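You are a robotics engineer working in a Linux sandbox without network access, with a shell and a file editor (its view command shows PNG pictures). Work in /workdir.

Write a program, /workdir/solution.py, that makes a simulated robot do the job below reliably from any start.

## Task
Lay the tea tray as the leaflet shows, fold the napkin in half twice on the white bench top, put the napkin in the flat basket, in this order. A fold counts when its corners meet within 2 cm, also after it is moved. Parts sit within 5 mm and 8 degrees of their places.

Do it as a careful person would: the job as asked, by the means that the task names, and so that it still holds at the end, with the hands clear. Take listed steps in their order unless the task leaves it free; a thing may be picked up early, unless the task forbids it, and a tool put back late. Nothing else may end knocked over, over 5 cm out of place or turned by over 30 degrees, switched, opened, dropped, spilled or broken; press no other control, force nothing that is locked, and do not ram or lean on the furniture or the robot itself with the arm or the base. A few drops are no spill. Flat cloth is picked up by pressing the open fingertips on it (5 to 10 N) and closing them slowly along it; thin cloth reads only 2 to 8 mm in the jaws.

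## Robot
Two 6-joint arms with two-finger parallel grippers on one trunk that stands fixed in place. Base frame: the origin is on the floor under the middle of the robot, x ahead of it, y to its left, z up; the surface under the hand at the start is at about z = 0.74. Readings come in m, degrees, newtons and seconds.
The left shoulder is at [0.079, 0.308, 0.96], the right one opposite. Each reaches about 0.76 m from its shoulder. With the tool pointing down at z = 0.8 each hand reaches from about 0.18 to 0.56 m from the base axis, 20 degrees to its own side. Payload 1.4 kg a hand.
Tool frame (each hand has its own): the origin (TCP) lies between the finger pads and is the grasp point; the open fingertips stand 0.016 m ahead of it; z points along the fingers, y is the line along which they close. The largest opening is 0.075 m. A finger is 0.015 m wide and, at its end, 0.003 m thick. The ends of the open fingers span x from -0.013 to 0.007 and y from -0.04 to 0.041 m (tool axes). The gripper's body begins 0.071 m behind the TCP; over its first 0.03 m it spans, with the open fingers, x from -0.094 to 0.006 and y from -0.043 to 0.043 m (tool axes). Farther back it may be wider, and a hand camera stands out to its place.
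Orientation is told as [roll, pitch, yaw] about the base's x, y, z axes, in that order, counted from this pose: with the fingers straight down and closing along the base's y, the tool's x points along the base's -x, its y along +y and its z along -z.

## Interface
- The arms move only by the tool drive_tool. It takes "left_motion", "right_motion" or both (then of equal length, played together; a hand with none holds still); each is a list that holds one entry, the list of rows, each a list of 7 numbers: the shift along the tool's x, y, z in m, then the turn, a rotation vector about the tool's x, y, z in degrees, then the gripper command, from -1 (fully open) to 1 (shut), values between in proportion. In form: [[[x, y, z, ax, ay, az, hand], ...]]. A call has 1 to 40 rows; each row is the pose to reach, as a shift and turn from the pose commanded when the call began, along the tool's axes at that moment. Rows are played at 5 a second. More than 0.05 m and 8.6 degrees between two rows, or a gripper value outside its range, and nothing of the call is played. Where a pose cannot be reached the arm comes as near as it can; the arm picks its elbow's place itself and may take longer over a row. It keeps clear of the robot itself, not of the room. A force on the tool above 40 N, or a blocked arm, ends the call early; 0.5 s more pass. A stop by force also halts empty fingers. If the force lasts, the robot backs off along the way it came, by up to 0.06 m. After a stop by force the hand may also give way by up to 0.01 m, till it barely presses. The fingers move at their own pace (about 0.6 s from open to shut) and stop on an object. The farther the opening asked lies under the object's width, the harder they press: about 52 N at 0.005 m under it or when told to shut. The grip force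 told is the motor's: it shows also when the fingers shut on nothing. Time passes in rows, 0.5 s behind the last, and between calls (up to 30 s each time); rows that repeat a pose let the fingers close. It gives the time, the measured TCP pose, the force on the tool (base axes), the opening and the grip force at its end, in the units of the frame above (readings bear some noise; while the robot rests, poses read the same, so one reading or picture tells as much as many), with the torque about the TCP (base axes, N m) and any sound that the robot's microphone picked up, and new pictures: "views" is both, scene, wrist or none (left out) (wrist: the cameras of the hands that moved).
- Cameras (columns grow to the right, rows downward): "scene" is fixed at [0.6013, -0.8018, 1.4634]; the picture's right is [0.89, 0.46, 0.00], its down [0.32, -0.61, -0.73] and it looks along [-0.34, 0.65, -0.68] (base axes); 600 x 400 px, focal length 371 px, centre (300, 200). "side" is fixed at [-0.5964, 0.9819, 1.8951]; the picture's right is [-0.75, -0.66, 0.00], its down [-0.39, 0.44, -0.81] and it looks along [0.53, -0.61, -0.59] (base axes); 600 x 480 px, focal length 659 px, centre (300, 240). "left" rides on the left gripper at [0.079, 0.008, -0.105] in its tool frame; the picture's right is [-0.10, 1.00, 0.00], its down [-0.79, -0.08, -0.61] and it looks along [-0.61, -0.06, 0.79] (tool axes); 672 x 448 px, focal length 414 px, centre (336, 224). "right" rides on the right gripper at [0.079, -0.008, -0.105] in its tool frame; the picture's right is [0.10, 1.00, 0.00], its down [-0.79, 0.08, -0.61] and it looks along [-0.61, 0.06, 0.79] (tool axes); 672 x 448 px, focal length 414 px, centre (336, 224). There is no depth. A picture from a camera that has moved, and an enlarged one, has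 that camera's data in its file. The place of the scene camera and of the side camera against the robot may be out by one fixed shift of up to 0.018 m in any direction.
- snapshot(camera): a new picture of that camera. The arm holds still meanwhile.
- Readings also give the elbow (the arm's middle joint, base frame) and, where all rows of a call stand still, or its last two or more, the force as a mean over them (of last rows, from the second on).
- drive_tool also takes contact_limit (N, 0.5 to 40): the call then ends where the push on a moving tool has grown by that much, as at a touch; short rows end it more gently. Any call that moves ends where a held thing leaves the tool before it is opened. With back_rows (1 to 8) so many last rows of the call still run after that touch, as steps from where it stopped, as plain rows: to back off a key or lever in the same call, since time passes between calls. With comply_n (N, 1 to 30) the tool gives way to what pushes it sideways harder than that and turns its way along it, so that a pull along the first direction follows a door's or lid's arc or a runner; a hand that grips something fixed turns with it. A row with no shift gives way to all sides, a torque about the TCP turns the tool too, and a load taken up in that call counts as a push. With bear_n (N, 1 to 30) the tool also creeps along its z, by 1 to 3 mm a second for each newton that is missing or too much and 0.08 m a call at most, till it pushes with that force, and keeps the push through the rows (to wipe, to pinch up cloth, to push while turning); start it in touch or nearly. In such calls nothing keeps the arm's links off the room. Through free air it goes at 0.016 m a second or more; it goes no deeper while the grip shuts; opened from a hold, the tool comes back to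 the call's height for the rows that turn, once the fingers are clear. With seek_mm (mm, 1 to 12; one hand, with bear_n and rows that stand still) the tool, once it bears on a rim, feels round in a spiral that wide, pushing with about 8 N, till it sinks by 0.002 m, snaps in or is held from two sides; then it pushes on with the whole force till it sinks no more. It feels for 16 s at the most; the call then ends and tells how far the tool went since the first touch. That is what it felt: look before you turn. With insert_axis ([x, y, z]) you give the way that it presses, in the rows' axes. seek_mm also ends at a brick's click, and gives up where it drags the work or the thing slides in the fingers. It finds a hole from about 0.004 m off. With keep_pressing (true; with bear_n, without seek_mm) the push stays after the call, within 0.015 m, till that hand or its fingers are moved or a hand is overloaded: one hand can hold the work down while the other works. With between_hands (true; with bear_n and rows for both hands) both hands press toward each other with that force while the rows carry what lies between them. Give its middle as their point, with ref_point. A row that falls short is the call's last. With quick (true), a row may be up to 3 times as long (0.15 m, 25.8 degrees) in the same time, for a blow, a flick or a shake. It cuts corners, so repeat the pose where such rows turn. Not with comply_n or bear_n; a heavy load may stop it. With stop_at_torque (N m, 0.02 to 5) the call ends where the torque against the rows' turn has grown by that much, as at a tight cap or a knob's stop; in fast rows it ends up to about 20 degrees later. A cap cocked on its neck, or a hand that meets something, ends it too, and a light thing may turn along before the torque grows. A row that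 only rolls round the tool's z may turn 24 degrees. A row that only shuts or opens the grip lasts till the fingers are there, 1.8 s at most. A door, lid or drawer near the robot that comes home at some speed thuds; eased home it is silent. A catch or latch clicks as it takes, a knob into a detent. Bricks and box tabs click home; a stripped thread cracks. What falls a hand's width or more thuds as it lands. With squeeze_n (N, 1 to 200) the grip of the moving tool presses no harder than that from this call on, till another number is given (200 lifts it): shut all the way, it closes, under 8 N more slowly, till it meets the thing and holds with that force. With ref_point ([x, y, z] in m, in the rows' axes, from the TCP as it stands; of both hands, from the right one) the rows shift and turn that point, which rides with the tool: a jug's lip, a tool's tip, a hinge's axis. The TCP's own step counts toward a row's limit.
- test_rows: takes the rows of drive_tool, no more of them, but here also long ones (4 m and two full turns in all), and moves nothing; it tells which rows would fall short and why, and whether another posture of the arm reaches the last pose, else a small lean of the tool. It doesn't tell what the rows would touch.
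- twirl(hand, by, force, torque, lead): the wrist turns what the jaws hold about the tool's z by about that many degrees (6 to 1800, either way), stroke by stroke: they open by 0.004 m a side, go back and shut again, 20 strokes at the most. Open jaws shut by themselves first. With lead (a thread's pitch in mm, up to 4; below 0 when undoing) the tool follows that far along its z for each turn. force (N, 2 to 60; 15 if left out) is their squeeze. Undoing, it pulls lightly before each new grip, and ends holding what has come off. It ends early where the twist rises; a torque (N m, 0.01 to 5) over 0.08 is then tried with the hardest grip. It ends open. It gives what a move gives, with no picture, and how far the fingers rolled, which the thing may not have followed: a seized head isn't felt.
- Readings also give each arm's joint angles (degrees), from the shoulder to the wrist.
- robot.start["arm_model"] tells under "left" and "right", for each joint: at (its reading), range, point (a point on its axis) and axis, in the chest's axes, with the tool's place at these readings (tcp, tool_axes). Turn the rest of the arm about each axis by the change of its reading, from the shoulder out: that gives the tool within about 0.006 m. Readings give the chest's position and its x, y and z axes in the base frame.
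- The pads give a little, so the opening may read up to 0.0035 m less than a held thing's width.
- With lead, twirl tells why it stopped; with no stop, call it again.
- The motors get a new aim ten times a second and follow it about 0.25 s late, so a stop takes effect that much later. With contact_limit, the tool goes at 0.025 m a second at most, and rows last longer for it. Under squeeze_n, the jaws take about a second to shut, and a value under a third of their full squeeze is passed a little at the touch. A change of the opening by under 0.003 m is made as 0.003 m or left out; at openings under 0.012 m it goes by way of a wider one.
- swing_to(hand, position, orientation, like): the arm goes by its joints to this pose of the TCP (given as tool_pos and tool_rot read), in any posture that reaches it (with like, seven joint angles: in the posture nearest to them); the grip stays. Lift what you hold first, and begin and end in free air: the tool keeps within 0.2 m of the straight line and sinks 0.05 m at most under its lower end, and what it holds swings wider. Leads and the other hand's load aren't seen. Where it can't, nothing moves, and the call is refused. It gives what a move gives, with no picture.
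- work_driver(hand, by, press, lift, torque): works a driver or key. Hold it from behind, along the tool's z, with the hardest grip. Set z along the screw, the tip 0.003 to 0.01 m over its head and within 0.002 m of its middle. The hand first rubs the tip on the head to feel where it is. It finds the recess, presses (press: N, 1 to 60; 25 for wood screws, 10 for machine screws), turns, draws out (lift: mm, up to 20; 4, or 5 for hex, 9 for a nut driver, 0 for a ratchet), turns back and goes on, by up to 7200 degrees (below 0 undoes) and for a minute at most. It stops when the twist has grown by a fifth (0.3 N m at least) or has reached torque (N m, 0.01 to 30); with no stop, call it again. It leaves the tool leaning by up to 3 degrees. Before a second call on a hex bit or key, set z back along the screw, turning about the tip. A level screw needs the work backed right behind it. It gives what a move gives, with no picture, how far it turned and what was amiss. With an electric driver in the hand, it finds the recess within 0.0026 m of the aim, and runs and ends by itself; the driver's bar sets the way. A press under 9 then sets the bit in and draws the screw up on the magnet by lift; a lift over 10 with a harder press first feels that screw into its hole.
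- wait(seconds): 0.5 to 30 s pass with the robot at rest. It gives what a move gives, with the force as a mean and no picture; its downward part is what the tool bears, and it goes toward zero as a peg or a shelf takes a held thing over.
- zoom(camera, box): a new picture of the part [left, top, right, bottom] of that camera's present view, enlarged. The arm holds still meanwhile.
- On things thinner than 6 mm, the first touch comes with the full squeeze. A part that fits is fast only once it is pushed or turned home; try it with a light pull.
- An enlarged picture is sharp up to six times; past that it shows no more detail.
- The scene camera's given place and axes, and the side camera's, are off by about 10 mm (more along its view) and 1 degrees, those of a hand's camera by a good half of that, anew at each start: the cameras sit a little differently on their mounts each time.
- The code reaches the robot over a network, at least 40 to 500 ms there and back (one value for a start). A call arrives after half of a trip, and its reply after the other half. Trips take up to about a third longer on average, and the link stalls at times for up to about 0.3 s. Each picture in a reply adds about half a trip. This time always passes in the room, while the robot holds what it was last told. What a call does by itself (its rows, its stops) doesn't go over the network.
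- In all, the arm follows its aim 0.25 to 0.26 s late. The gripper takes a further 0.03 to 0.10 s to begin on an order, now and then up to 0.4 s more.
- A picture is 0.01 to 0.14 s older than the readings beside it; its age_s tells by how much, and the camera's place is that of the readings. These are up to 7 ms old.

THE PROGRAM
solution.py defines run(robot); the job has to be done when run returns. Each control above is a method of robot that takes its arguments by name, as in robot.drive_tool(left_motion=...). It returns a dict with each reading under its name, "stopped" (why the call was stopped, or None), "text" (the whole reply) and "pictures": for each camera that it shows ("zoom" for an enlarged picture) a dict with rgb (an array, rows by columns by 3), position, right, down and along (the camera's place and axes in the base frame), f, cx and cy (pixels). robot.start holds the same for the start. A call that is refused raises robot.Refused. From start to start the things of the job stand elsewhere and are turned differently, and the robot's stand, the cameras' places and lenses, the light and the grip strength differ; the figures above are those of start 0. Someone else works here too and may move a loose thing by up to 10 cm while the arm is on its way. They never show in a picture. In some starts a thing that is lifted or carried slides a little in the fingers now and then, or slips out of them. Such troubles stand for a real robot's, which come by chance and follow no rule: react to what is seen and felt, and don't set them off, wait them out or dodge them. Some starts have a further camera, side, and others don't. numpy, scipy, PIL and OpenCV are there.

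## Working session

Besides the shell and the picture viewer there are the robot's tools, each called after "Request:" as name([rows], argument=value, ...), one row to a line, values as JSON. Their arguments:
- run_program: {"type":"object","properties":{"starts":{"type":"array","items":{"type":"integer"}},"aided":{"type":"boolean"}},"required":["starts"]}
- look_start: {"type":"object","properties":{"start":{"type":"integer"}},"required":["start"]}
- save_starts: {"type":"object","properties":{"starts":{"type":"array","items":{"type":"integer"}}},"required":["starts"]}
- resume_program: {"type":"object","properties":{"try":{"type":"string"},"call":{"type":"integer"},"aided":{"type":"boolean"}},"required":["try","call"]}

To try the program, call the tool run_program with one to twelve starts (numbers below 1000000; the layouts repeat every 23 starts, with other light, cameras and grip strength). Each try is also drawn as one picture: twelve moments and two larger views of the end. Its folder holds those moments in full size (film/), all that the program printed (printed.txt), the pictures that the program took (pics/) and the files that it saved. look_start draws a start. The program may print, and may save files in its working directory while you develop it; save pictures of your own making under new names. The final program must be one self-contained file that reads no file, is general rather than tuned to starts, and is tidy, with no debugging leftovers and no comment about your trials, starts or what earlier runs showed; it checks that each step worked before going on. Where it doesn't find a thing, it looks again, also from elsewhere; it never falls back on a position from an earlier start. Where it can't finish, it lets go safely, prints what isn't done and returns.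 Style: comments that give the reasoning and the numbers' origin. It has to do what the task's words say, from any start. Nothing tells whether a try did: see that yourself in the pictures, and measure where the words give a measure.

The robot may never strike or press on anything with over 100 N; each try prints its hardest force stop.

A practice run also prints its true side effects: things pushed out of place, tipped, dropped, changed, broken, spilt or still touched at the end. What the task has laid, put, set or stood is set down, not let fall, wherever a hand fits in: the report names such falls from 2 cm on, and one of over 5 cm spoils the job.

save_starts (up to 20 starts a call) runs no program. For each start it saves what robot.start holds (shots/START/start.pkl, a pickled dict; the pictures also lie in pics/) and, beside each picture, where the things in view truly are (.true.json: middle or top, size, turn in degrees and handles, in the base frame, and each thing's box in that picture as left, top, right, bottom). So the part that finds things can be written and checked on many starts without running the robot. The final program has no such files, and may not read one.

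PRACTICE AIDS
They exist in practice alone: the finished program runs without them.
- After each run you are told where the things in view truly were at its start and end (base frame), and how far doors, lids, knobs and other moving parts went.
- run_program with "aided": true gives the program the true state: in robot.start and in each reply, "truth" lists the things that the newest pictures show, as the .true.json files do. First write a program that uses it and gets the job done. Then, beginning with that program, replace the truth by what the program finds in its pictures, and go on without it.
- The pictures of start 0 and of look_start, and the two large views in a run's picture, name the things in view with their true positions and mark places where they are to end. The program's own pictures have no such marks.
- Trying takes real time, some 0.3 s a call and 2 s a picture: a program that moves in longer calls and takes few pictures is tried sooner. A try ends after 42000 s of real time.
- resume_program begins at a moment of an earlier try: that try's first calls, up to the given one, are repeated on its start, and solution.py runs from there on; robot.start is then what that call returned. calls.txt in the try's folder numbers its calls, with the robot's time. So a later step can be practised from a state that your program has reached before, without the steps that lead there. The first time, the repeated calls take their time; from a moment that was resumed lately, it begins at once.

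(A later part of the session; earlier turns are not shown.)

```bash
cd /workdir; for d in runs/039_start*; do echo == ${d##*start}; cut -c1-170 $d/trace.txt; done | head -330
```

```text
== 100
2 VARIANT 19 74
9 flat [156,149,1] [147,-155,1] [-156,-152,2] [-146,151,1] 75.1 75.1 121
9 SHEET [0.3,0.102,0.74] 8 15.7
22 pinched [155,126,1] [147,-132,1] [-156,-126,3] [-148,126,1] 2.0 2.0 
27 laid [308,147,2] [305,145,1] [2,153,1] [7,153,2] 2.0 2.0 
34 strip [304,151,2] [300,150,1] [-3,146,1] [2,144,2] 75.1 75.1 
34 SHEET [0.32,0.061,0.74] 24 6.3
34 APEX 0
47 fin [300,152,2] [299,150,1] [6,154,33] [14,148,38] 75.1 2.0 
53 corner [300,151,2] [299,149,1] [6,156,35] [15,149,39] seen [8,150,39] off 3
60 hang [57,133,33] [45,137,38] [11,159,302] [13,146,306] 2.2 2.0 
62 over [-38,128,31] [-40,131,37] [-68,157,306] [-65,146,309] 2.2 2.0 
63 drawn [1,143,1] [-4,143,1] [34,158,244] [37,147,247] 2.2 2.0 
65 apex [2,154,1] [-3,155,2] [130,159,152] [134,147,154] 2.2 2.0 
67 lower [1,155,1] [-3,155,2] [61,157,94] [63,146,97] seen [-1,150,0] off 4
68 down [-1,-3,-13] [-7,-4,-12] [3,9,11] [5,-2,13] at [2,158,14] MAX 27 2.2 2.0 
72 low [0,0,-9] [-5,-1,-8] [1,6,7] [4,-4,10] at [2,155,10] MAX 19 2.2 20.2 
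80 done [1,-3,-1] [-4,-3,-1] [-1,7,-1] [4,-1,2] at [1,156,2] MAX 10 74.5 75.1 
80 size [0.159,0.155] seen [-26,-3,0] -5
83 APEX 1
97 GAVE UP the right hand has not got hold of the napkin ['run2492', 'run2513', 'second_fold2330', 'take_end2271', 'take_crease2117', 'check_cloth2053']
== 101
2 VARIANT 19 74
9 flat [151,152,1] [147,-153,1] [-156,-154,2] [-151,149,1] 75.0 75.0 121
9 SHEET [0.3,-0.03,0.74] 8 20.0
22 pinched [152,127,1] [147,-132,1] [-156,-129,1] [-150,124,1] 1.8 2.1 
27 laid [301,154,2] [299,152,1] [-4,155,1] [0,150,2] 1.8 2.1 
34 strip [300,153,2] [298,152,1] [-6,148,1] [-1,143,2] 75.0 75.0 
34 SHEET [0.32,-0.096,0.74] 24 19.9
34 APEX 1
50 fin [295,151,2] [293,149,1] [3,163,38] [11,155,42] 75.0 1.8 
57 corner [295,151,2] [293,149,1] [3,162,38] [11,155,42] seen [4,160,36] off 5
64 hang [53,135,27] [16,141,32] [8,151,305] [12,139,307] 2.1 2.1 
66 over [-30,134,27] [-36,138,32] [-72,153,313] [-68,142,313] 2.1 2.1 
67 drawn [8,132,1] [-4,133,1] [26,152,242] [30,141,243] 2.1 2.1 
69 apex [4,147,1] [-6,145,2] [145,151,135] [149,140,137] 2.1 2.1 
71 lower [13,149,1] [1,147,2] [56,149,95] [60,139,96] seen [4,145,0] off 3
72 down [5,-1,-15] [-6,-1,-13] [-2,6,13] [3,-4,14] at [5,148,16] MAX 29 2.1 1.8 
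76 low [6,1,-10] [-5,1,-8] [-3,4,9] [3,-6,9] at [3,145,11] MAX 20 2.1 20.0 
82 done [6,-1,-1] [-4,-3,-1] [-5,5,-1] [3,-2,2] at [-2,151,2] MAX 13 75.0 75.0 
82 size [0.157,0.156] seen [-23,-5,0] -5
85 APEX 2
97 GAVE UP the right hand has not got hold of the napkin ['run2492', 'run2513', 'second_fold2330', 'take_end2271', 'take_crease2117', 'check_cloth2053']
== 102
2 VARIANT 19 74
11 flat [147,153,1] [145,-151,1] [-158,-154,2] [-155,149,1] 75.0 75.0 122
11 SHEET [0.28,0.137,0.74] 8 17.4
21 pinched [148,132,1] [146,-125,1] [-157,-128,2] [-155,126,1] 2.1 2.1 
26 laid [303,153,2] [300,153,1] [-3,156,1] [1,149,2] 2.1 2.1 
33 strip [303,159,2] [298,157,1] [-3,151,1] [0,146,2] 75.0 75.0 
33 SHEET [0.32,0.015,0.74] 24 7.2
33 APEX 2
47 fin [297,157,2] [294,156,1] [3,164,41] [12,157,44] 75.0 2.1 
53 corner [297,157,2] [294,156,1] [5,166,43] [13,159,46] seen [8,158,46] off 4
59 hang [40,147,37] [17,133,42] [8,160,309] [12,148,311] 2.1 2.1 
61 over [-53,133,34] [-53,123,40] [-70,162,311] [-66,151,313] 2.1 2.1 
62 drawn [3,134,1] [-5,132,1] [32,162,247] [36,152,249] 2.1 2.1 
64 apex [7,148,1] [1,148,2] [166,164,112] [170,154,114] 2.1 2.1 
66 lower [8,149,1] [3,149,2] [57,161,95] [62,151,97] seen [5,144,0] off 5
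67 down [2,-5,-13] [-4,-5,-12] [0,10,11] [3,0,14] at [7,154,14] MAX 28 2.1 2.1 
71 low [3,-3,-9] [-2,-2,-7] [-2,7,7] [2,-2,9] at [4,149,10] MAX 19 2.1 19.5 
79 done [5,-4,-1] [-1,-4,-1] [-4,9,0] [0,-1,1] at [-2,155,2] MAX 15 75.0 75.0 
79 size [0.164,0.154] seen [-21,-4,0] -2
82 APEX 0
94 GAVE UP the right hand has not got hold of the napkin ['run2492', 'run2513', 'second_fold2330', 'take_end2271', 'take_crease2117', 'check_cloth2053']
== 103
2 VARIANT 19 74
9 flat [155,149,1] [149,-155,1] [-154,-153,2] [-147,150,1] 74.9 74.9 122
9 SHEET [0.32,0.043,0.74] 24 16.2
22 pinched [155,128,1] [149,-129,1] [-153,-125,3] [-147,126,1] 2.0 2.0 
27 laid [307,149,2] [306,148,1] [3,159,1] [6,153,2] 2.0 2.0 
36 strip [301,148,2] [298,147,1] [-4,150,1] [0,144,2] 74.9 74.9 
36 SHEET [0.32,0.07,0.74] 24 6.7
36 APEX 0
52 fin [298,146,2] [296,146,1] [5,165,37] [13,158,41] 74.9 2.0 
59 corner [298,146,2] [296,146,1] [5,166,37] [14,159,42] seen [4,162,36] off 6
66 hang [55,135,27] [24,144,31] [8,152,306] [12,140,308] 2.3 2.0 
68 over [-12,123,30] [-24,143,37] [-70,150,312] [-66,139,312] 2.3 2.0 
69 drawn [4,153,1] [-5,156,1] [30,153,248] [34,141,249] 2.3 2.0 
71 apex [-3,159,1] [-11,159,3] [127,152,154] [131,140,155] 2.3 2.0 
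73 lower [-3,159,1] [-11,160,3] [55,152,96] [59,140,97] seen [-8,157,0] off 3
74 down [0,-2,-14] [-8,-2,-12] [2,7,12] [6,-4,14] at [-10,161,15] MAX 29 2.3 2.0 
78 low [0,0,-9] [-8,0,-7] [2,5,8] [6,-6,9] at [-11,154,10] MAX 21 2.3 19.9 
86 done [2,-2,-1] [-5,-2,-1] [-2,6,0] [5,-2,1] at [-5,147,2] MAX 10 74.5 74.9 
86 size [0.154,0.158] seen [-22,-8,0] -2
89 APEX 1
102 GAVE UP the right hand has not got hold of the napkin ['run2492', 'run2513', 'second_fold2330', 'take_end2271', 'take_crease2117', 'check_cloth2053']
== 104
2 VARIANT 17 45
9 flat [151,153,1] [148,-151,1] [-154,-153,2] [-151,150,1] 75.1 75.1 123
9 SHEET [0.3,0.069,0.74] 8 12.1
22 pinched [157,128,1] [147,-130,1] [-156,-120,3] [-146,134,1] 2.2 1.8 
27 laid [303,149,1] [304,147,1] [1,155,1] [4,151,2] 2.2 1.8 
34 strip [302,152,1] [303,150,1] [0,152,1] [2,148,2] 74.7 75.1 
34 SHEET [0.32,-0.033,0.74] 32 8.9
34 APEX 1
50 fin [297,150,1] [298,147,1] [6,167,37] [13,159,45] 74.7 1.8 
57 corner [297,149,1] [298,147,1] [7,167,38] [13,160,46] seen [9,165,35] off 7
63 hang [89,126,39] [50,149,38] [7,156,306] [7,143,311] 2.0 1.8 
65 over [-8,124,35] [-18,123,36] [-69,156,314] [-67,145,318] 2.0 1.8 
66 drawn [14,146,1] [6,146,1] [30,155,251] [34,144,254] 2.0 1.8 
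68 apex [11,152,1] [3,151,2] [147,157,139] [149,145,143] 2.0 1.8 
70 lower [16,153,1] [8,152,2] [55,155,99] [57,143,102] seen [12,148,0] off 4
71 down [2,-2,-16] [-6,-3,-14] [1,9,13] [3,-3,16] at [9,155,17] MAX 32 2.0 1.8 
75 low [3,2,-11] [-5,2,-10] [0,3,9] [3,-8,12] at [9,149,12] MAX 24 2.0 19.6 
81 done [4,-1,-1] [-4,-2,-1] [-3,6,-1] [2,-3,2] at [-5,154,2] MAX 10 74.7 74.5 
81 size [0.158,0.152] seen [-28,-5,0] -4
84 APEX 2
96 GAVE UP the right hand has not got hold of the napkin ['run2492', 'run2513', 'second_fold2330', 'take_end2271', 'take_crease2117', 'check_cloth2053']
== 106
2 VARIANT 17 45
9 flat [147,150,1] [140,-154,1] [-163,-153,2] [-155,151,1] 74.9 74.9 120
9 SHEET [0.3,0.107,0.74] 0 20.0
21 pinched [143,125,1] [132,-130,1] [-169,-103,2] [-159,120,1] 4.6 2.3 
26 laid [300,151,1] [270,148,1] [-20,106,23] [-2,149,1] 1.7 2.3 
33 strip [317,141,1] [288,137,1] [-2,97,23] [16,139,1] 74.6 74.6 
33 SHEET [0.34,-0.028,0.74] 40 5.4
33 APEX 2
50 fin [313,136,1] [283,133,1] [25,144,71] [26,133,16] 74.6 1.7 
57 corner [313,136,1] [283,133,1] [26,145,71] [26,133,16] seen [28,147,65] off 23
63 hang [38,-21,1] [46,125,55] [-1,127,333] [22,48,129] 1.7 1.7 
65 over [-122,7,1] [-15,109,63] [-76,129,339] [-83,63,140] 1.7 1.7 
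66 drawn [-120,9,1] [71,102,1] [30,124,274] [21,59,76] 1.7 1.7 
68 apex [-112,13,1] [64,103,1] [160,120,140] [143,2,1] 1.7 1.7 
70 GAVE UP the lower corner of the napkin is not to be seen ['run2492', 'run2513', 'second_fold2342', 'flat_corner1874']
== 107
2 VARIANT 17 45
9 flat [142,150,1] [137,-154,1] [-165,-155,2] [-159,149,1] 75.0 75.0 121
9 SHEET [0.3,0.056,0.74] 40 34.0
23 pinched [142,128,1] [137,-129,1] [-166,-130,2] [-159,124,1] 1.8 1.9 
28 laid [294,152,2] [294,153,1] [-9,159,1] [-5,149,2] 1.8 1.9 
37 strip [299,155,2] [299,156,1] [-3,159,1] [1,150,2] 75.0 75.0 
37 SHEET [0.32,0.058,0.74] 32 4.4
37 APEX 0
45 GAVE UP the right hand has not got hold of the napkin ['run2492', 'run2513', 'second_fold2330', 'take_end2271', 'take_crease2117', 'check_cloth2053']
== 108
2 VARIANT 17 45
9 flat [149,156,1] [148,-148,1] [-155,-151,2] [-153,152,1] 75.0 75.0 121
9 SHEET [0.3,0.09,0.74] 0 16.7
22 pinched [150,133,1] [148,-124,1] [-155,-129,2] [-153,126,1] 2.0 2.2 
27 laid [304,157,2] [301,153,1] [-2,157,1] [2,153,2] 2.0 2.2 
34 strip [299,161,2] [296,156,1] [-7,150,1] [-2,146,2] 75.0 75.0 
34 SHEET [0.32,-0.016,0.74] 32 5.7
34 APEX 1
48 fin [296,160,2] [293,156,1] [3,160,37] [11,155,40] 75.0 2.0 
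55 corner [296,160,2] [293,156,1] [3,161,37] [11,155,40] seen [6,154,41] off 5
61 hang [46,134,25] [26,137,30] [2,159,309] [7,148,310] 2.1 2.0 
63 over [-24,126,32] [-28,127,39] [-70,159,309] [-66,149,310] 2.1 2.0 
64 drawn [-2,137,1] [-1,139,1] [33,160,246] [37,149,247] 2.1 2.0 
66 apex [4,149,1] [5,149,2] [148,160,136] [153,150,137] 2.1 2.0 
68 lower [4,148,1] [6,149,2] [57,159,94] [62,149,96] seen [8,143,0] off 6
69 down [-4,-3,-15] [-2,-3,-14] [1,8,13] [5,-2,15] at [8,152,16] MAX 31 2.1 2.0 
73 low [-3,-1,-11] [-1,-2,-9] [0,7,9] [4,-3,11] at [6,148,12] MAX 21 2.1 19.9 
79 done [-1,-5,-1] [0,-5,0] [-3,9,0] [4,2,2] at [-3,157,2] MAX 14 74.7 74.9 
79 size [0.162,0.152] seen [-24,-5,0] -2
82 APEX 2
92 GAVE UP the right hand has not got hold of the napkin ['run2492', 'run2513', 'second_fold2330', 'take_end2271', 'take_crease2117', 'check_cloth2053']
== 109
2 VARIANT 25 60
9 flat [148,153,1] [143,-151,1] [-159,-152,2] [-154,151,1] 74.9 74.9 120
9 SHEET [0.3,-0.051,0.74] 16 15.2
21 pinched [148,128,1] [146,-129,1] [-158,-129,1] [-153,121,1] 1.9 1.9 
26 laid [296,149,1] [297,148,1] [-6,158,1] [-3,151,2] 1.9 1.9 
35 strip [295,157,1] [296,155,1] [-7,155,1] [-4,148,2] 74.6 74.9 
35 SHEET [0.32,-0.101,0.74] 24 15.2
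35 APEX 2
46 fin [285,155,2] [286,154,1] [-8,161,35] [1,154,40] 74.6 1.7 
52 corner [285,155,2] [286,154,1] [-8,161,35] [1,155,41] seen [-4,155,41] off 4
59 hang [22,121,18] [11,117,25] [11,158,302] [14,148,305] 1.9 1.7 
61 over [-46,119,15] [-63,120,24] [-70,158,303] [-65,147,304] 1.9 1.7 
62 drawn [-22,124,1] [-22,131,1] [31,160,237] [33,149,239] 1.9 1.7 
64 apex [-21,126,1] [-22,130,2] [167,161,109] [170,150,112] 1.9 1.7 
66 lower [-17,128,1] [-17,133,2] [55,156,86] [61,147,90] seen [-10,133,0] off 7
67 down [-4,-11,-12] [-5,-5,-11] [2,13,10] [7,3,13] at [-13,139,13] MAX 33 1.9 1.7 
71 low [-3,-9,-7] [-4,-4,-5] [0,11,4] [7,2,9] at [-15,135,8] MAX 23 1.9 20.4 
77 done [-3,-11,-1] [-4,-6,0] [0,13,-1] [6,4,1] at [-5,152,2] MAX 24 74.9 74.9 
77 size [0.162,0.15] seen [-12,-2,0] -2
80 APEX 0
89 fin [7,157,30] [9,160,32] [7,177,15] [23,159,18] 74.9 1.9 
95 corner [7,157,30] [10,161,32] [8,178,15] [23,159,18] seen [11,175,13] off 8
101 hang [8,131,318] [7,132,319] [9,149,303] [19,127,304] 2.9 1.9 
103 over [-70,133,326] [-70,133,328] [-69,150,312] [-60,129,311] 2.9 1.9 
104 drawn [27,136,256] [26,136,258] [29,153,242] [38,132,243] 2.9 1.9 
106 apex [119,133,147] [118,133,148] [123,150,133] [131,129,136] 2.9 1.9 
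108 GAVE UP the lower corner of the napkin is not to be seen ['run2492', 'run2513', 'second_fold2342', 'flat_corner1874']
== 111
2 VARIANT 25 60
9 flat [150,154,1] [146,-150,1] [-156,-152,2] [-153,152,1] 74.9 74.9 121
9 SHEET [0.3,0.076,0.74] 8 12.4
22 pinched [151,130,1] [145,-127,1] [-158,-127,2] [-152,127,1] 1.9 1.9 
27 laid [303,153,2] [299,151,1] [-4,156,1] [2,153,2] 1.9 1.9 
34 strip [303,153,2] [299,151,1] [-4,145,1] [1,143,2] 74.9 74.9 
34 SHEET [0.32,0.006,0.74] 32 1.7
34 APEX 0
49 fin [301,153,2] [297,150,1] [7,161,38] [16,154,41] 74.9 2.2 
56 corner [300,153,2] [297,150,1] [7,162,39] [16,154,42] seen [8,158,36] off 5
62 hang [51,142,32] [16,142,37] [9,155,307] [12,143,308] 2.2 2.2 
64 over [-28,127,27] [-50,135,34] [-67,154,313] [-64,144,312] 2.2 2.2 
65 drawn [-1,129,1] [-15,133,1] [37,155,249] [41,144,248] 2.2 2.2 
67 apex [-6,133,1] [-18,134,2] [130,157,157] [134,146,156] 2.2 2.2 
69 GAVE UP the lower corner of the napkin is not to be seen ['run2492', 'run2513', 'second_fold2342', 'flat_corner1874']
== 112
2 VARIANT 25 60
15 flat [148,151,1] [142,-151,1] [-159,-151,2] [-153,153,1] 75.0 75.0 120
15 SHEET [0.3,-0.026,0.74] 16 19.1
27 pinched [149,127,1] [143,-130,1] [-160,-126,1] [-152,127,1] 1.9 1.9 
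32 laid [300,148,2] [299,145,1] [-4,159,1] [-1,153,2] 1.9 1.9 
41 strip [298,154,2] [297,151,1] [-6,150,1] [-2,145,2] 75.0 75.0 
41 SHEET [0.34,-0.101,0.74] 32 16.0
41 APEX 1
54 fin [294,154,2] [293,151,1] [1,158,37] [8,151,41] 75.0 2.1 
60 corner [294,154,2] [293,151,1] [2,159,38] [9,153,42] seen [2,156,33] off 7
67 hang [51,135,29] [36,138,32] [7,152,309] [10,141,310] 2.1 2.1 
69 over [-25,126,27] [-53,134,32] [-70,151,314] [-68,143,314] 2.1 2.1 
70 drawn [1,133,1] [-12,132,1] [28,151,244] [30,143,245] 2.1 2.1 
72 apex [9,142,1] [-1,140,4] [146,152,136] [147,143,138] 2.1 2.1 
74 lower [14,143,1] [5,142,3] [56,150,96] [58,140,97] seen [8,139,0] off 3
75 down [3,-1,-15] [-6,-3,-12] [0,7,13] [3,-2,14] at [7,145,16] MAX 29 2.1 2.1 
79 low [4,2,-10] [-6,0,-7] [-1,4,8] [2,-5,8] at [5,140,11] MAX 19 2.1 20.4 
87 done [6,-1,-1] [-4,-3,-1] [-4,5,-1] [2,-2,2] at [-5,152,2] MAX 11 75.0 74.8 
87 size [0.157,0.155] seen [-18,-5,0] -2
90 APEX 2
97 GAVE UP the right hand has not got hold of the napkin ['run2492', 'run2513', 'second_fold2330', 'take_end2271', 'take_crease2117', 'check_cloth2053']
== 21
2 VARIANT 25 60
9 flat [149,149,1] [143,-155,1] [-159,-154,2] [-153,149,1] 75.0 75.0 121
9 SHEET [0.32,0.092,0.74] 0 19.8
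20 pinched [149,129,1] [143,-128,1] [-160,-130,2] [-152,124,1] 1.8 1.8 
25 laid [300,154,2] [296,152,1] [-6,154,1] [-2,150,2] 1.8 1.8 
32 strip [300,153,2] [296,150,1] [-6,147,1] [-2,143,2] 75.0 75.0 
32 SHEET [0.32,-0.044,0.74] 32 7.4
32 APEX 2
49 fin [300,151,2] [296,149,1] [8,167,42] [16,159,45] 75.0 2.0 
56 corner [299,151,2] [296,148,1] [8,168,44] [17,161,46] seen [11,162,44] off 2
62 hang [44,126,24] [41,131,31] [4,154,310] [10,143,310] 2.0 2.0 
64 over [-29,118,32] [-27,122,41] [-70,157,313] [-64,146,313] 2.0 2.0 
65 drawn [-5,128,1] [-14,136,15] [31,157,248] [36,147,248] 2.0 2.0 
67 apex [2,143,1] [4,147,2] [165,159,117] [169,148,118] 2.0 2.0 
69 lower [5,143,1] [6,148,2] [58,158,96] [62,148,97] seen [9,144,0] off 3
70 down [-5,-9,-14] [-4,-3,-12] [2,11,13] [7,1,14] at [8,152,15] MAX 33 2.0 2.0 
74 low [-3,-5,-10] [-2,-1,-8] [0,7,8] [5,-2,10] at [6,147,11] MAX 21 2.0 19.8 
80 done [-2,-7,-1] [-1,-2,-1] [-4,8,0] [6,1,2] at [-5,153,2] MAX 15 75.0 74.7 
80 size [0.159,0.152] seen [-21,2,0] -5
83 APEX 0
97 fin [13,163,32] [16,166,33] [36,191,28] [44,168,26] 75.0 2.0 
103 corner [13,163,31] [16,166,33] [36,190,28] [43,167,26] seen [77,248,-111] off 158
109 hang [14,137,311] [15,136,310] [40,152,27] [41,142,33] 2.0 2.0 
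111 over [-68,134,315] [-66,133,314] [-64,153,31] [-64,143,37] 2.0 2.0 
112 drawn [36,138,252] [37,136,251] [17,153,1] [6,138,1] 2.0 2.0 
114 apex [130,137,146] [131,135,145] [12,170,1] [5,153,1] 2.0 2.0 
116 lower [61,137,97] [62,136,97] [12,170,1] [6,152,1] seen [15,164,0] off 54
117 down [29,-14,14] [29,-15,15] [-25,24,-14] [-33,6,-14] at [38,147,15] MAX 73 2.0 2.0 
121 low [31,-16,12] [31,-18,12] [-27,26,-12] [-35,8,-12] at [37,142,13] MAX 76 2.0 20.0 
129 done [11,-21,1] [35,-5,1] [-19,22,-1] [-27,4,-1] at [-33,158,2] MAX 62 74.5 75.0 
129 size [0.155,0.176] seen [-80,26,0] -15
132 APEX 1
147 fin [35,139,35] [51,153,16] [-1,182,26] [7,158,55] 74.5 1.5 
153 corner [36,139,35] [51,153,16] [-1,182,26] [7,158,55] seen [2,174,25] off 16
159 hang [72,132,37] [52,139,30] [16,166,297] [10,134,318] 2.0 1.5 
161 over [2,125,42] [-16,136,36] [-64,167,303] [-68,134,324] 2.0 1.5 
162 drawn [13,122,1] [-33,150,1] [41,169,241] [34,136,260] 2.0 1.5 
164 apex [26,131,1] [-19,155,5] [150,168,127] [148,136,149] 2.0 1.5 
166 lower [26,131,1] [-21,152,5] [63,167,87] [57,132,105] seen [-17,149,0] off 21
167 down [21,-14,-15] [-26,4,-13] [8,23,10] [-3,-14,19] at [4,146,16] MAX 51 2.0 1.5 
171 low [22,-11,-11] [-26,7,-7] [6,20,4] [-3,-17,15] at [2,142,11] MAX 51 2.0 20.0 
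177 done [23,-13,-2] [-26,4,1] [6,20,-1] [-2,-11,2] at [0,151,2] MAX 51 74.7 74.5 
177 size [0.152,0.157] seen [-36,9,0] 3
180 packet [22,-14,-2] [-25,5,1] [6,20,-1] [-3,-11,2] at [42,140,2] MAX 51 74.7 74.5 156
192 gripped [5,-12,-2] [-43,4,2] [23,22,-2] [14,-14,2] at [48,144,3] MAX 68 74.7 2.7 
195 entry [-17,-5,-15] [2,41,-11] [26,-17,22] [-10,-19,3] at [116,216,16] MAX 71 74.7 2.7 
198 in [1,20,-5] [3,29,-2] [12,-26,9] [-17,-23,-2] at [80,42,10] MAX 57 74.7 2.5 
201 basket [2,18,-5] [4,28,-3] [13,-32,11] [-20,-14,-3] at [79,47,10] MAX 62 74.7 74.5 
```

```bash
cd /workdir; wc -l src/*.py; cat exp/zb.py; cat src/85_folds.py
```

```text
    78 src/10_geometry.py
   148 src/20_arm.py
   103 src/25_body.py
   120 src/30_view.py
   243 src/35_calibrate.py
    98 src/40_shapes.py
   225 src/45_parts.py
    40 src/47_leaflet.py
   211 src/50_room.py
   113 src/60_survey.py
   385 src/70_tray.py
   130 src/80_napkin.py
   225 src/82_pinch.py
   291 src/85_folds.py
  2410 total
USE='100 101 102 103 104 106 107 108 109 111 112 21'.split()
APEX=[[(95,198,40),(125,165,36),(140,147,32)],[(100,198,40),(140,158,36),(162,130,32)],[(105,198,40),(150,155,36),(180,112,32)]]
@guarded
def run(robot,room,n):
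    global DEPTH,PACKET_GAP,ALONG
    i=USE.index(n) if n in USE else 0; DEPTH,PACKET_GAP,ALONG=((19,.064,74),(17,.06,45),(25,.075,60))[i//4]; trace('VARIANT',DEPTH,ALONG)
    robot.tag='flat'; cloth=find_napkin(room,at_height(nap(robot).mean(0),BENCH),BENCH+.001); robot.tag=''; PICS[0]=False
    strip=first_fold(room,cloth); PICS[0]=True
    robot.tag='strip'; cloth=find_napkin(room,strip.at(152,74),BENCH+.005); robot.tag=''; seen=cloth.near_left(strip.way); probe('strip',seen)
    spot=lay_spot(room)
    for k in range(3):
        SECOND_LAY[-3:]=APEX[(i+k)%3]; trace('APEX',(i+k)%3)
        packet=second_fold(room,seen,spot)
        robot.tag='packetview'; cloth=find_napkin(room,packet.at(76,74),BENCH+.006); robot.tag=''; seen=cloth.near_left(packet.way); probe('done',packet); trace('size',np.round(cloth.size,3),'seen',*fmt(packet.local(seen.origin)),round(np.degrees(seen.way-packet.way)))
        robot.tag='cornerview'; v=room.peer(room.body.right,packet.at(15,135),np.degrees(packet.way)+20,15,.24)
        if v: u=v.pixels(packet.at(15,135)); robot.zoom(camera='right',box=[int(x) for x in np.r_[np.clip(u-[120,80],0,[432,288]),np.clip(u-[120,80],0,[432,288])+[240,160]]])
        robot.tag=''
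    stow(room,cloth,packet.way); room.park(room.body.right); probe('basket',basket_sheet(room)); picture('basket',room.basket.place)
    robot.tag='basketview'; list(looks_at(room,room.basket.place,[0],0,.36))
# ---------------------------------------------------------------- folding the napkin
#
# The napkin is 304 mm square and limp. A flap that is turned over springs back and drags its layers apart,
# so both folds are draped: the cloth is lifted till it hangs and is then laid down in the wanted shape.
# The tables give fingertip places in mm in a Sheet, and way, lean, tilt and spin in degrees.

def free_space(room, sheet, us, vs):
    """The least distance of a rectangle of the bench from everything that stands on it."""
    points = sheet.at(*np.moveaxis(grid_over(*np.transpose([us, vs]), 10).reshape(-1, 2, 1), 1, 0))
    gaps = [(abs(thing.local(points)[:, :2]) - half).max(axis=1) for thing, half in ((room.tray, TRAY_HALF), (room.basket, BASKET_HALF))]
    gaps += [np.linalg.norm((points - part.place)[:, :2], axis=1) - part.kind.shape.radius for part in room.parts]
    return np.min(gaps + [room.leaflet.distance(points)])


def best_sheet(ys, price, planners):
    """The sheet that is cheapest with its price and its plans, each made by planner(sheet, limit).

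    Every second place and turn is tried first, and then those round the best, or all if none will do.
    """
    xs, ways = np.arange(0.26, 0.43, 0.02), rad(np.arange(0, 41, 8))
    best, best_index, least = None, None, np.inf
    for index in sorted(map(np.array, product(*(range(len(values)) for values in (xs, ys, ways)))), key=lambda index: (index % 2 == 0).any()):
        if best and (index % 2 == 0).any() and abs(index - best_index).max() > 1:
            continue
        sheet = Sheet(np.array([xs[index[0]], ys[index[1]], BENCH]), ways[index[2]])
        cost = price(sheet)
        for planner in planners:
            cost += planner(sheet, least - cost).cost if cost < least else 0
        if cost < least:
            best, best_index, least = sheet, index, cost
    if not best:
        raise Trouble('there is no room on the bench to fold the napkin in')
    trace('SHEET', best.origin, round(np.degrees(best.way)), round(least, 1))
    return best


# First fold: both hands pinch the centre line, so that the halves hang down equally, and draw it toward the
# robot till the napkin lies behind it as a strip. Rows: v from the strip's crease, z, lean.
# The hems, 140 mm below the pinch, first graze the bench and so come to trail; a slack lay would tuck them under.
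FIRST_LAY = [(223, 175, 0), (223, 145, 0), (213, 127, 0), (148, 120, 0), (108, 95, 15), (73, 60, 35), (40, 28, 38), (18, 6, 38)]
# With 55 mm between the fingertips the ridge is high enough to be held.
RIDGE_GAP = 0.055


def first_stations(arm, line, half, strip, tilt, spin):
    def station(sheet, u, v, z, lean, leans, *more):
        return Station(sheet.pinch(arm, u - arm.sign * half, v, z, 0, lean, -tilt * np.sign(spin), spin), ((), leans, (), ()), *more)
    in_air = (12, -12, 24, -24, 34)
    return ([station(line, 0, 0, 0, -0.3, (), RIDGE_GAP, lambda pinch: raised([pinch], 0.05)), station(line, 0, 0, 175, 0, in_air)]
            + [station(strip, 152, v, z, lean, in_air if z > 90 else (-12,)) for v, z, lean in FIRST_LAY[:-1]]
            + [station(strip, 152, *FIRST_LAY[-1], (-12,), 0.016, lambda pinch: [pinch.backed(0.05)])])


def plan_first_fold(planner, line, half, strip, limit=np.inf):
    """Each hand keeps one tilt throughout, since a change would twist the crease; it has its camera outside if it can."""
    hands, extra = [], 0.0
    for arm in planner.gauges:
        best, least, price = None, limit - extra, 0.0
        for tilt, side in sorted(product((0, 8, 16, 24, 32), (1, -1)), key=lambda style: style[0] - 10 * style[1]):
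            stations, cost = first_stations(arm, line, half, strip, tilt, 90 * side * arm.sign), tilt / 8 + 1 - side
            total = cost + planner.arrange([[station] for station in stations], least - cost).cost
            if total < least:
                best, least, price = stations, total, cost
        if not best:
            return NO_PLAN
        hands, extra = hands + [best], extra + price
    plan = planner.arrange(list(zip(*hands)), limit - extra)
    return plan._replace(cost=plan.cost + extra)


def strip_spot(planner, line, half):
    """Where the strip is best laid: in easy reach for both folds."""
    return best_sheet(line.origin[1] + np.arange(-0.06, 0.22, 0.02),
                      lambda sheet: strain(free_space(planner.room, sheet, (0, 305), (0, 235)), 0.035, 0.008),
                      [partial(plan_near_pick, planner), partial(plan_first_fold, planner, line, half)])


def first_fold(room, cloth):
    """Fold the flat napkin to a strip with its crease toward the robot; gives where that should lie."""
    square, planner = cloth.squared(0.0), Planner(room)
    left, right = cloth.middle_of_side(-square.u), cloth.middle_of_side(square.u)
    # The pinches sit 30 mm inside the side hems; farther in, the crease's ends would flare.
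    line, half = Sheet((left + right) / 2, heading(right - left) + np.pi / 2), apart(left, right) * 500 - 30
    probe('flat', line, half)
    strip = strip_spot(planner, line, half)
    stages = plan_first_fold(planner, line, half, strip).stages
    for arm in room.body.arms:
        room.park(arm)
    pinch_up(room, stages[0], RIDGE_GAP)
    probe('pinched', line)
    move(room, [raised(stages[0], 0.012)], 0.004)
    move(room, stages[1:4], 0.014)
    move(room, stages[3:4], rows=6)
    move(room, stages[4:-1])
    move(room, stages[-1:], 0.008)
    probe('laid', strip)
    let_go(room, stages[-1])
    return strip


# Second fold, taking up: the right hand grips the crease at the strip's left end and lifts it, turning so
# that the end of the strip stands on edge like a fin. The left hand can then grip the fin's free corner,
# both its layers, by their faces.
CREASE_GAP, FIN_GAP = 0.04, 0.064
FIN_LIFT = [(28, 20, 45, 10, 35, -8, -65), (50, 43, 80, 25, 45, -5, -35), (68, 58, 96, 45, 45, 0, 0)]
# Where the fin's free corner hangs, and where the corner is to be in the left hand (tool axes, from the fingertips).
FIN_CORNER, BITE = (6, 157, 32), np.array([-0.031, 0.0, -0.012])
# Each hand's row while the strip hangs from both: v, z over the table's, way, lean, tilt, spin; and its leeway.
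HANGING = {'left': ((122, 0, -90, 25, 0, -100), ((), (-10, 10, 20, 30), (12, 24), (-15,))),
           'right': ((18, -8, 5, 55, 0, 0), ((15, -15), (-10, 10), (), ()))}
HANG_HEIGHT = 305


def hanging(room, sheet, u, z, twist=0):
    """Stations that hold the strip's end level. `twist` turns the right hand toward the way that the strip is drawn."""
    stations = []
    for arm in room.body.arms:
        (v, higher, way, lean, tilt, spin), leeway = HANGING[arm.side]
        stations.append(Station(sheet.pinch(arm, u, v, z + higher, way, lean, tilt, spin + twist * (arm.sign < 0)), leeway))
    return stations


def fin_company(pinch):
    """The two pinches from which the left hand looks at the corner, and the one from which it goes in."""
    return [pinch.backed(0.085).shifted(side * pinch.axes[:, 1]) for side in (-0.03, 0.03)] + [pinch.backed(0.04)]


def plan_pick(planner, strip, limit=np.inf):
    left, right = planner.gauges
    crease = Station(strip.pinch(right, 19, 13, 1, 0, 20, -10, -90), ((10, -10, -20), (8, -8), (), ()), CREASE_GAP, partial(crease_company, CREASE_GAP))
    lifts = [Station(strip.pinch(right, *row), ((-15,), (10,), (), ())) for row in FIN_LIFT]
    corner = strip.pinch(left, *FIN_CORNER, -90, 35, 0, -130)
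    grip = Station(corner.shifted(-corner.axes @ BITE), ((20,), (10, -10), (), ()), FIN_GAP, fin_company)
    rise = [Station(strip.pinch(left, 37, 128, 72, -90, 30, 0, -120), ((), (10, 20), (12, 24), ())),
            Station(strip.pinch(right, 45, 25, 110, 25, 50, 0, 0), ((-15,), (-10,), (), ()))]
    return planner.arrange([[crease], [lifts[0]], [lifts[1]], [grip, lifts[2]], rise,
                            hanging(planner.room, strip, 40, 200), hanging(planner.room, strip, 20, HANG_HEIGHT)], limit)


def plan_near_pick(planner, strip, limit):
    """The cloth may come to lie 15 mm nearer to the trunk than it was meant to."""
    return plan_pick(planner, strip.moved(0, -15), limit)


def take_end(room, strip):
    """Take the strip by its left end with both hands and lift it till it hangs free."""
    left, right = room.body.arms
    stages = plan_pick(Planner(room), strip).stages
    if not stages:
        raise Trouble('the hands do not reach the end of the strip')
    room.park(left)
    take_crease(room, stages[0][0], CREASE_GAP)
    grip, fin = stages[3]
    move(room, stages[1:3] + [[fin]])
    room.body.settle([right], 0.002, 2)
    probe('fin', strip)
    views, looks = [], fin_company(grip)[:2]
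    hover(room, looks[0], FIN_GAP)
    for look in looks:
        move(room, [[look]])
        room.body.settle([left], 0.002, 1)
        views.append(room.body.look(left))
    expected = strip.at(*FIN_CORNER)
    corner = raised_corner(room, views, expected, expected - fin.tips)
    corner = probe('corner', strip, corner, 2)
    if np.linalg.norm(corner - expected) > 0.045:
        raise Trouble('the end of the strip has not come up')
    grip = grip.shifted(corner - grip.tips - grip.axes @ BITE)
    move(room, [[grip.backed(0.04)], [grip]], 0.008)
    room.body.settle([left], 0.0015, 2)
    change_jaws(room, [grip], 0.012)
    shut(room, [grip])
    check_cloth([grip], 0.0014)
    move(room, stages[4:], 0.014)
    probe('hang', strip)


# Second fold, laying: rows (u, z, twist) in a Sheet that has the strip's free end at u = 0. The end grazes the
# bench, is dragged a little so that it lies straight, and half of the strip is paid out behind it.
SECOND_LAY = [(-60, HANG_HEIGHT, 0), (-50, 280, 12), (-25, 262, 24), (43, 240, 40), (100, 198, 40), (140, 158, 36), (162, 130, 32)]
# Then the held end goes back over the laid half, the jaws turning to lie flat: the left hand's row, the right one's.
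FOLD_BACK = [((114, 122, 130, -86, 32, 0, -97), (114, 17, 127, 0, 55, 0, 0)),
             ((72, 122, 92, -82, 42, 0, -94), (76, 17, 93, 0, 52, 0, -38)),
             ((40, 122, 51, -77, 50, 0, -91), (45, 17, 56, 0, 48, 0, -68)),
             ((19, 122, 20, -75, 55, 0, -90), (24, 17, 28, 0, 45, 0, -85))]
BACK_LEEWAY = ((15, -15), (10, -10), (12, 24), ()), ((15,), (-10, -20), (), (20,))
LOWER_CORNER = (0, 138)


def plan_lay(planner, spot, limit=np.inf):
    stages = [hanging(planner.room, spot, *row) for row in SECOND_LAY]
    stages += [[Station(spot.pinch(arm, *row), leeway) for arm, row, leeway in zip(planner.gauges, rows, BACK_LEEWAY)]
               for rows in FOLD_BACK]
    stages[-1][0] = stages[-1][0]._replace(gap=0.016, company=lambda pinch: [pinch.shifted(-0.012 * UP), pinch.backed(0.05)])
    stages[-1][1] = stages[-1][1]._replace(gap=0.02, company=lambda pinch: [pinch.shifted(-0.035 * spot.v)])
    return planner.arrange(stages, limit)


def lay_spot(room):
    """Where the second fold is best made: in easy reach, and so that the packet can be drawn into the basket."""
    planner = Planner(room)
    return best_sheet(room.basket.place[1] + np.arange(0.22, 0.46, 0.02),
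                      lambda sheet: strain(free_space(room, sheet, (-50, 185), (-15, 170)), 0.035, 0.008) + detour(room, sheet),
                      [partial(plan, planner) for plan in (plan_stow, plan_near_pick, plan_lay)])


def second_fold(room, strip, spot):
    """Fold the strip to a packet that has its open end at the spot and its crease on the right."""
    left, right = room.body.arms
    stages = plan_lay(Planner(room), spot).stages
    take_end(room, strip)
    move(room, stages[:1], 0.012)
    move(room, stages[:1], rows=5)
    probe('over', spot)
    move(room, stages[1:4])
    probe('drawn', spot)
    move(room, stages[4:7])
    probe('apex', spot)
    # Halfway back the left hand's camera sees the lower corner, and the rest of the way is aimed at that.
    move(room, stages[7:9], 0.01)
    expected = spot.at(*LOWER_CORNER)
    # The corner that shows is the upper layer's, which ends up about 8 mm longer than the one under it.
    lower = flat_corner(room, room.body.look(left), expected, spot.v - spot.u) + 0.004 * spot.u
    lower = probe('lower', spot, lower, 0)
    move(room, [[pinch.shifted(lower - expected) for pinch in stage] for stage in stages[8:] + stages[-1:]], 0.008)
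    probe('down', spot)
    change_jaws(room, [right.pinch.opened(0.016)], 0.02)
    move(room, [[right.pinch.shifted(0.006 * UP - 0.035 * spot.v)]], 0.008)
    last = left.pinch._replace(tips=at_height(lower - left.pinch.axes @ BITE, BENCH + 0.009))
    move(room, [[last]] * 2, 0.006)
    probe('low', spot)
    let_go(room, [last])
    move(room, [raised([left.pinch], 0.03)])
    return Sheet(lower, spot.way).moved(0, -148)


# ---------------------------------------------------------------- into the basket
#
# Hung from one pinch the packet would fall open. So it is drawn along the bench by its crease, which keeps
# the layers trailing in line, and over the basket's rim.

PACKET_GAP, DEPTH, ALONG = 0.064, 17, 74
# Rows (v, z, lean) in the lane.
INTO_BASKET = [(199, 50, 40), (144, 52, 40), (64, 48, 35), (14, 36, 28), (0, 10, 25)]


def basket_sheet(room):
    """The frame in the basket's middle whose v leads out over its left side."""
    return Sheet(room.basket.place, np.pi / 2 + wrapped(4 * room.basket.yaw) / 4)


def lane(room):
    """The frame where the pinch is to end, whose v leads out over the middle of the packet that trails it."""
    square = basket_sheet(room)
    return Sheet(square.at(ALONG - 74, DEPTH - 77), square.way - np.arctan2(74 - ALONG, 77 - DEPTH))


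def detour(room, packet):
    """What it costs that the packet has too short a run to swing into the lane."""
    aside, run, _ = lane(room).local(packet.at(152 - DEPTH, ALONG))
    return max(0, abs(aside) - 0.6 * (run - 199)) / 20


def plan_stow(planner, packet, limit=np.inf, crease=152):
    right, way_in = planner.room.body.right, lane(planner.room)
    slant = np.degrees(basket_sheet(planner.room).way - way_in.way)
    grip = packet.pinch(right, crease - DEPTH, ALONG, 1, 90, 20, 0, 90)
    leeway = (), (-10, 10), (10, -10, -20), ()
    stations = [Station(grip, ((), (), (10, -10, -20), ()), PACKET_GAP, partial(crease_company, PACKET_GAP)),
                Station(packet.pinch(right, crease - DEPTH + 8, ALONG, 22, 90, 35, 0, 90), leeway)]
    stations += [Station(way_in.pinch(right, 0, v, z, slant, lean, 0, 90), leeway) for v, z, lean in INTO_BASKET]
    return planner.arrange([[station] for station in stations], limit)


def stow(room, cloth, way):
    """Draw the packet into the basket."""
    packet = cloth.near_left(way)
    crease = packet.local(cloth.hem(packet.at(100, 74), packet.u))[0]
    probe('packet', packet, crease)
    stages = plan_stow(Planner(room), packet, crease=crease).stages
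    if not stages:
        raise Trouble('the right hand does not reach the crease of the napkin')
    take_crease(room, stages[0][0], PACKET_GAP)
    probe('gripped', packet)
    move(room, stages[1:2], 0.008)
    move(room, stages[2:3], 0.01)
    probe('entry', basket_sheet(room))
    move(room, stages[3:-1])
    move(room, stages[-1:], 0.008)
    probe('in', basket_sheet(room))
    let_go(room, stages[-1], 0.04)
```

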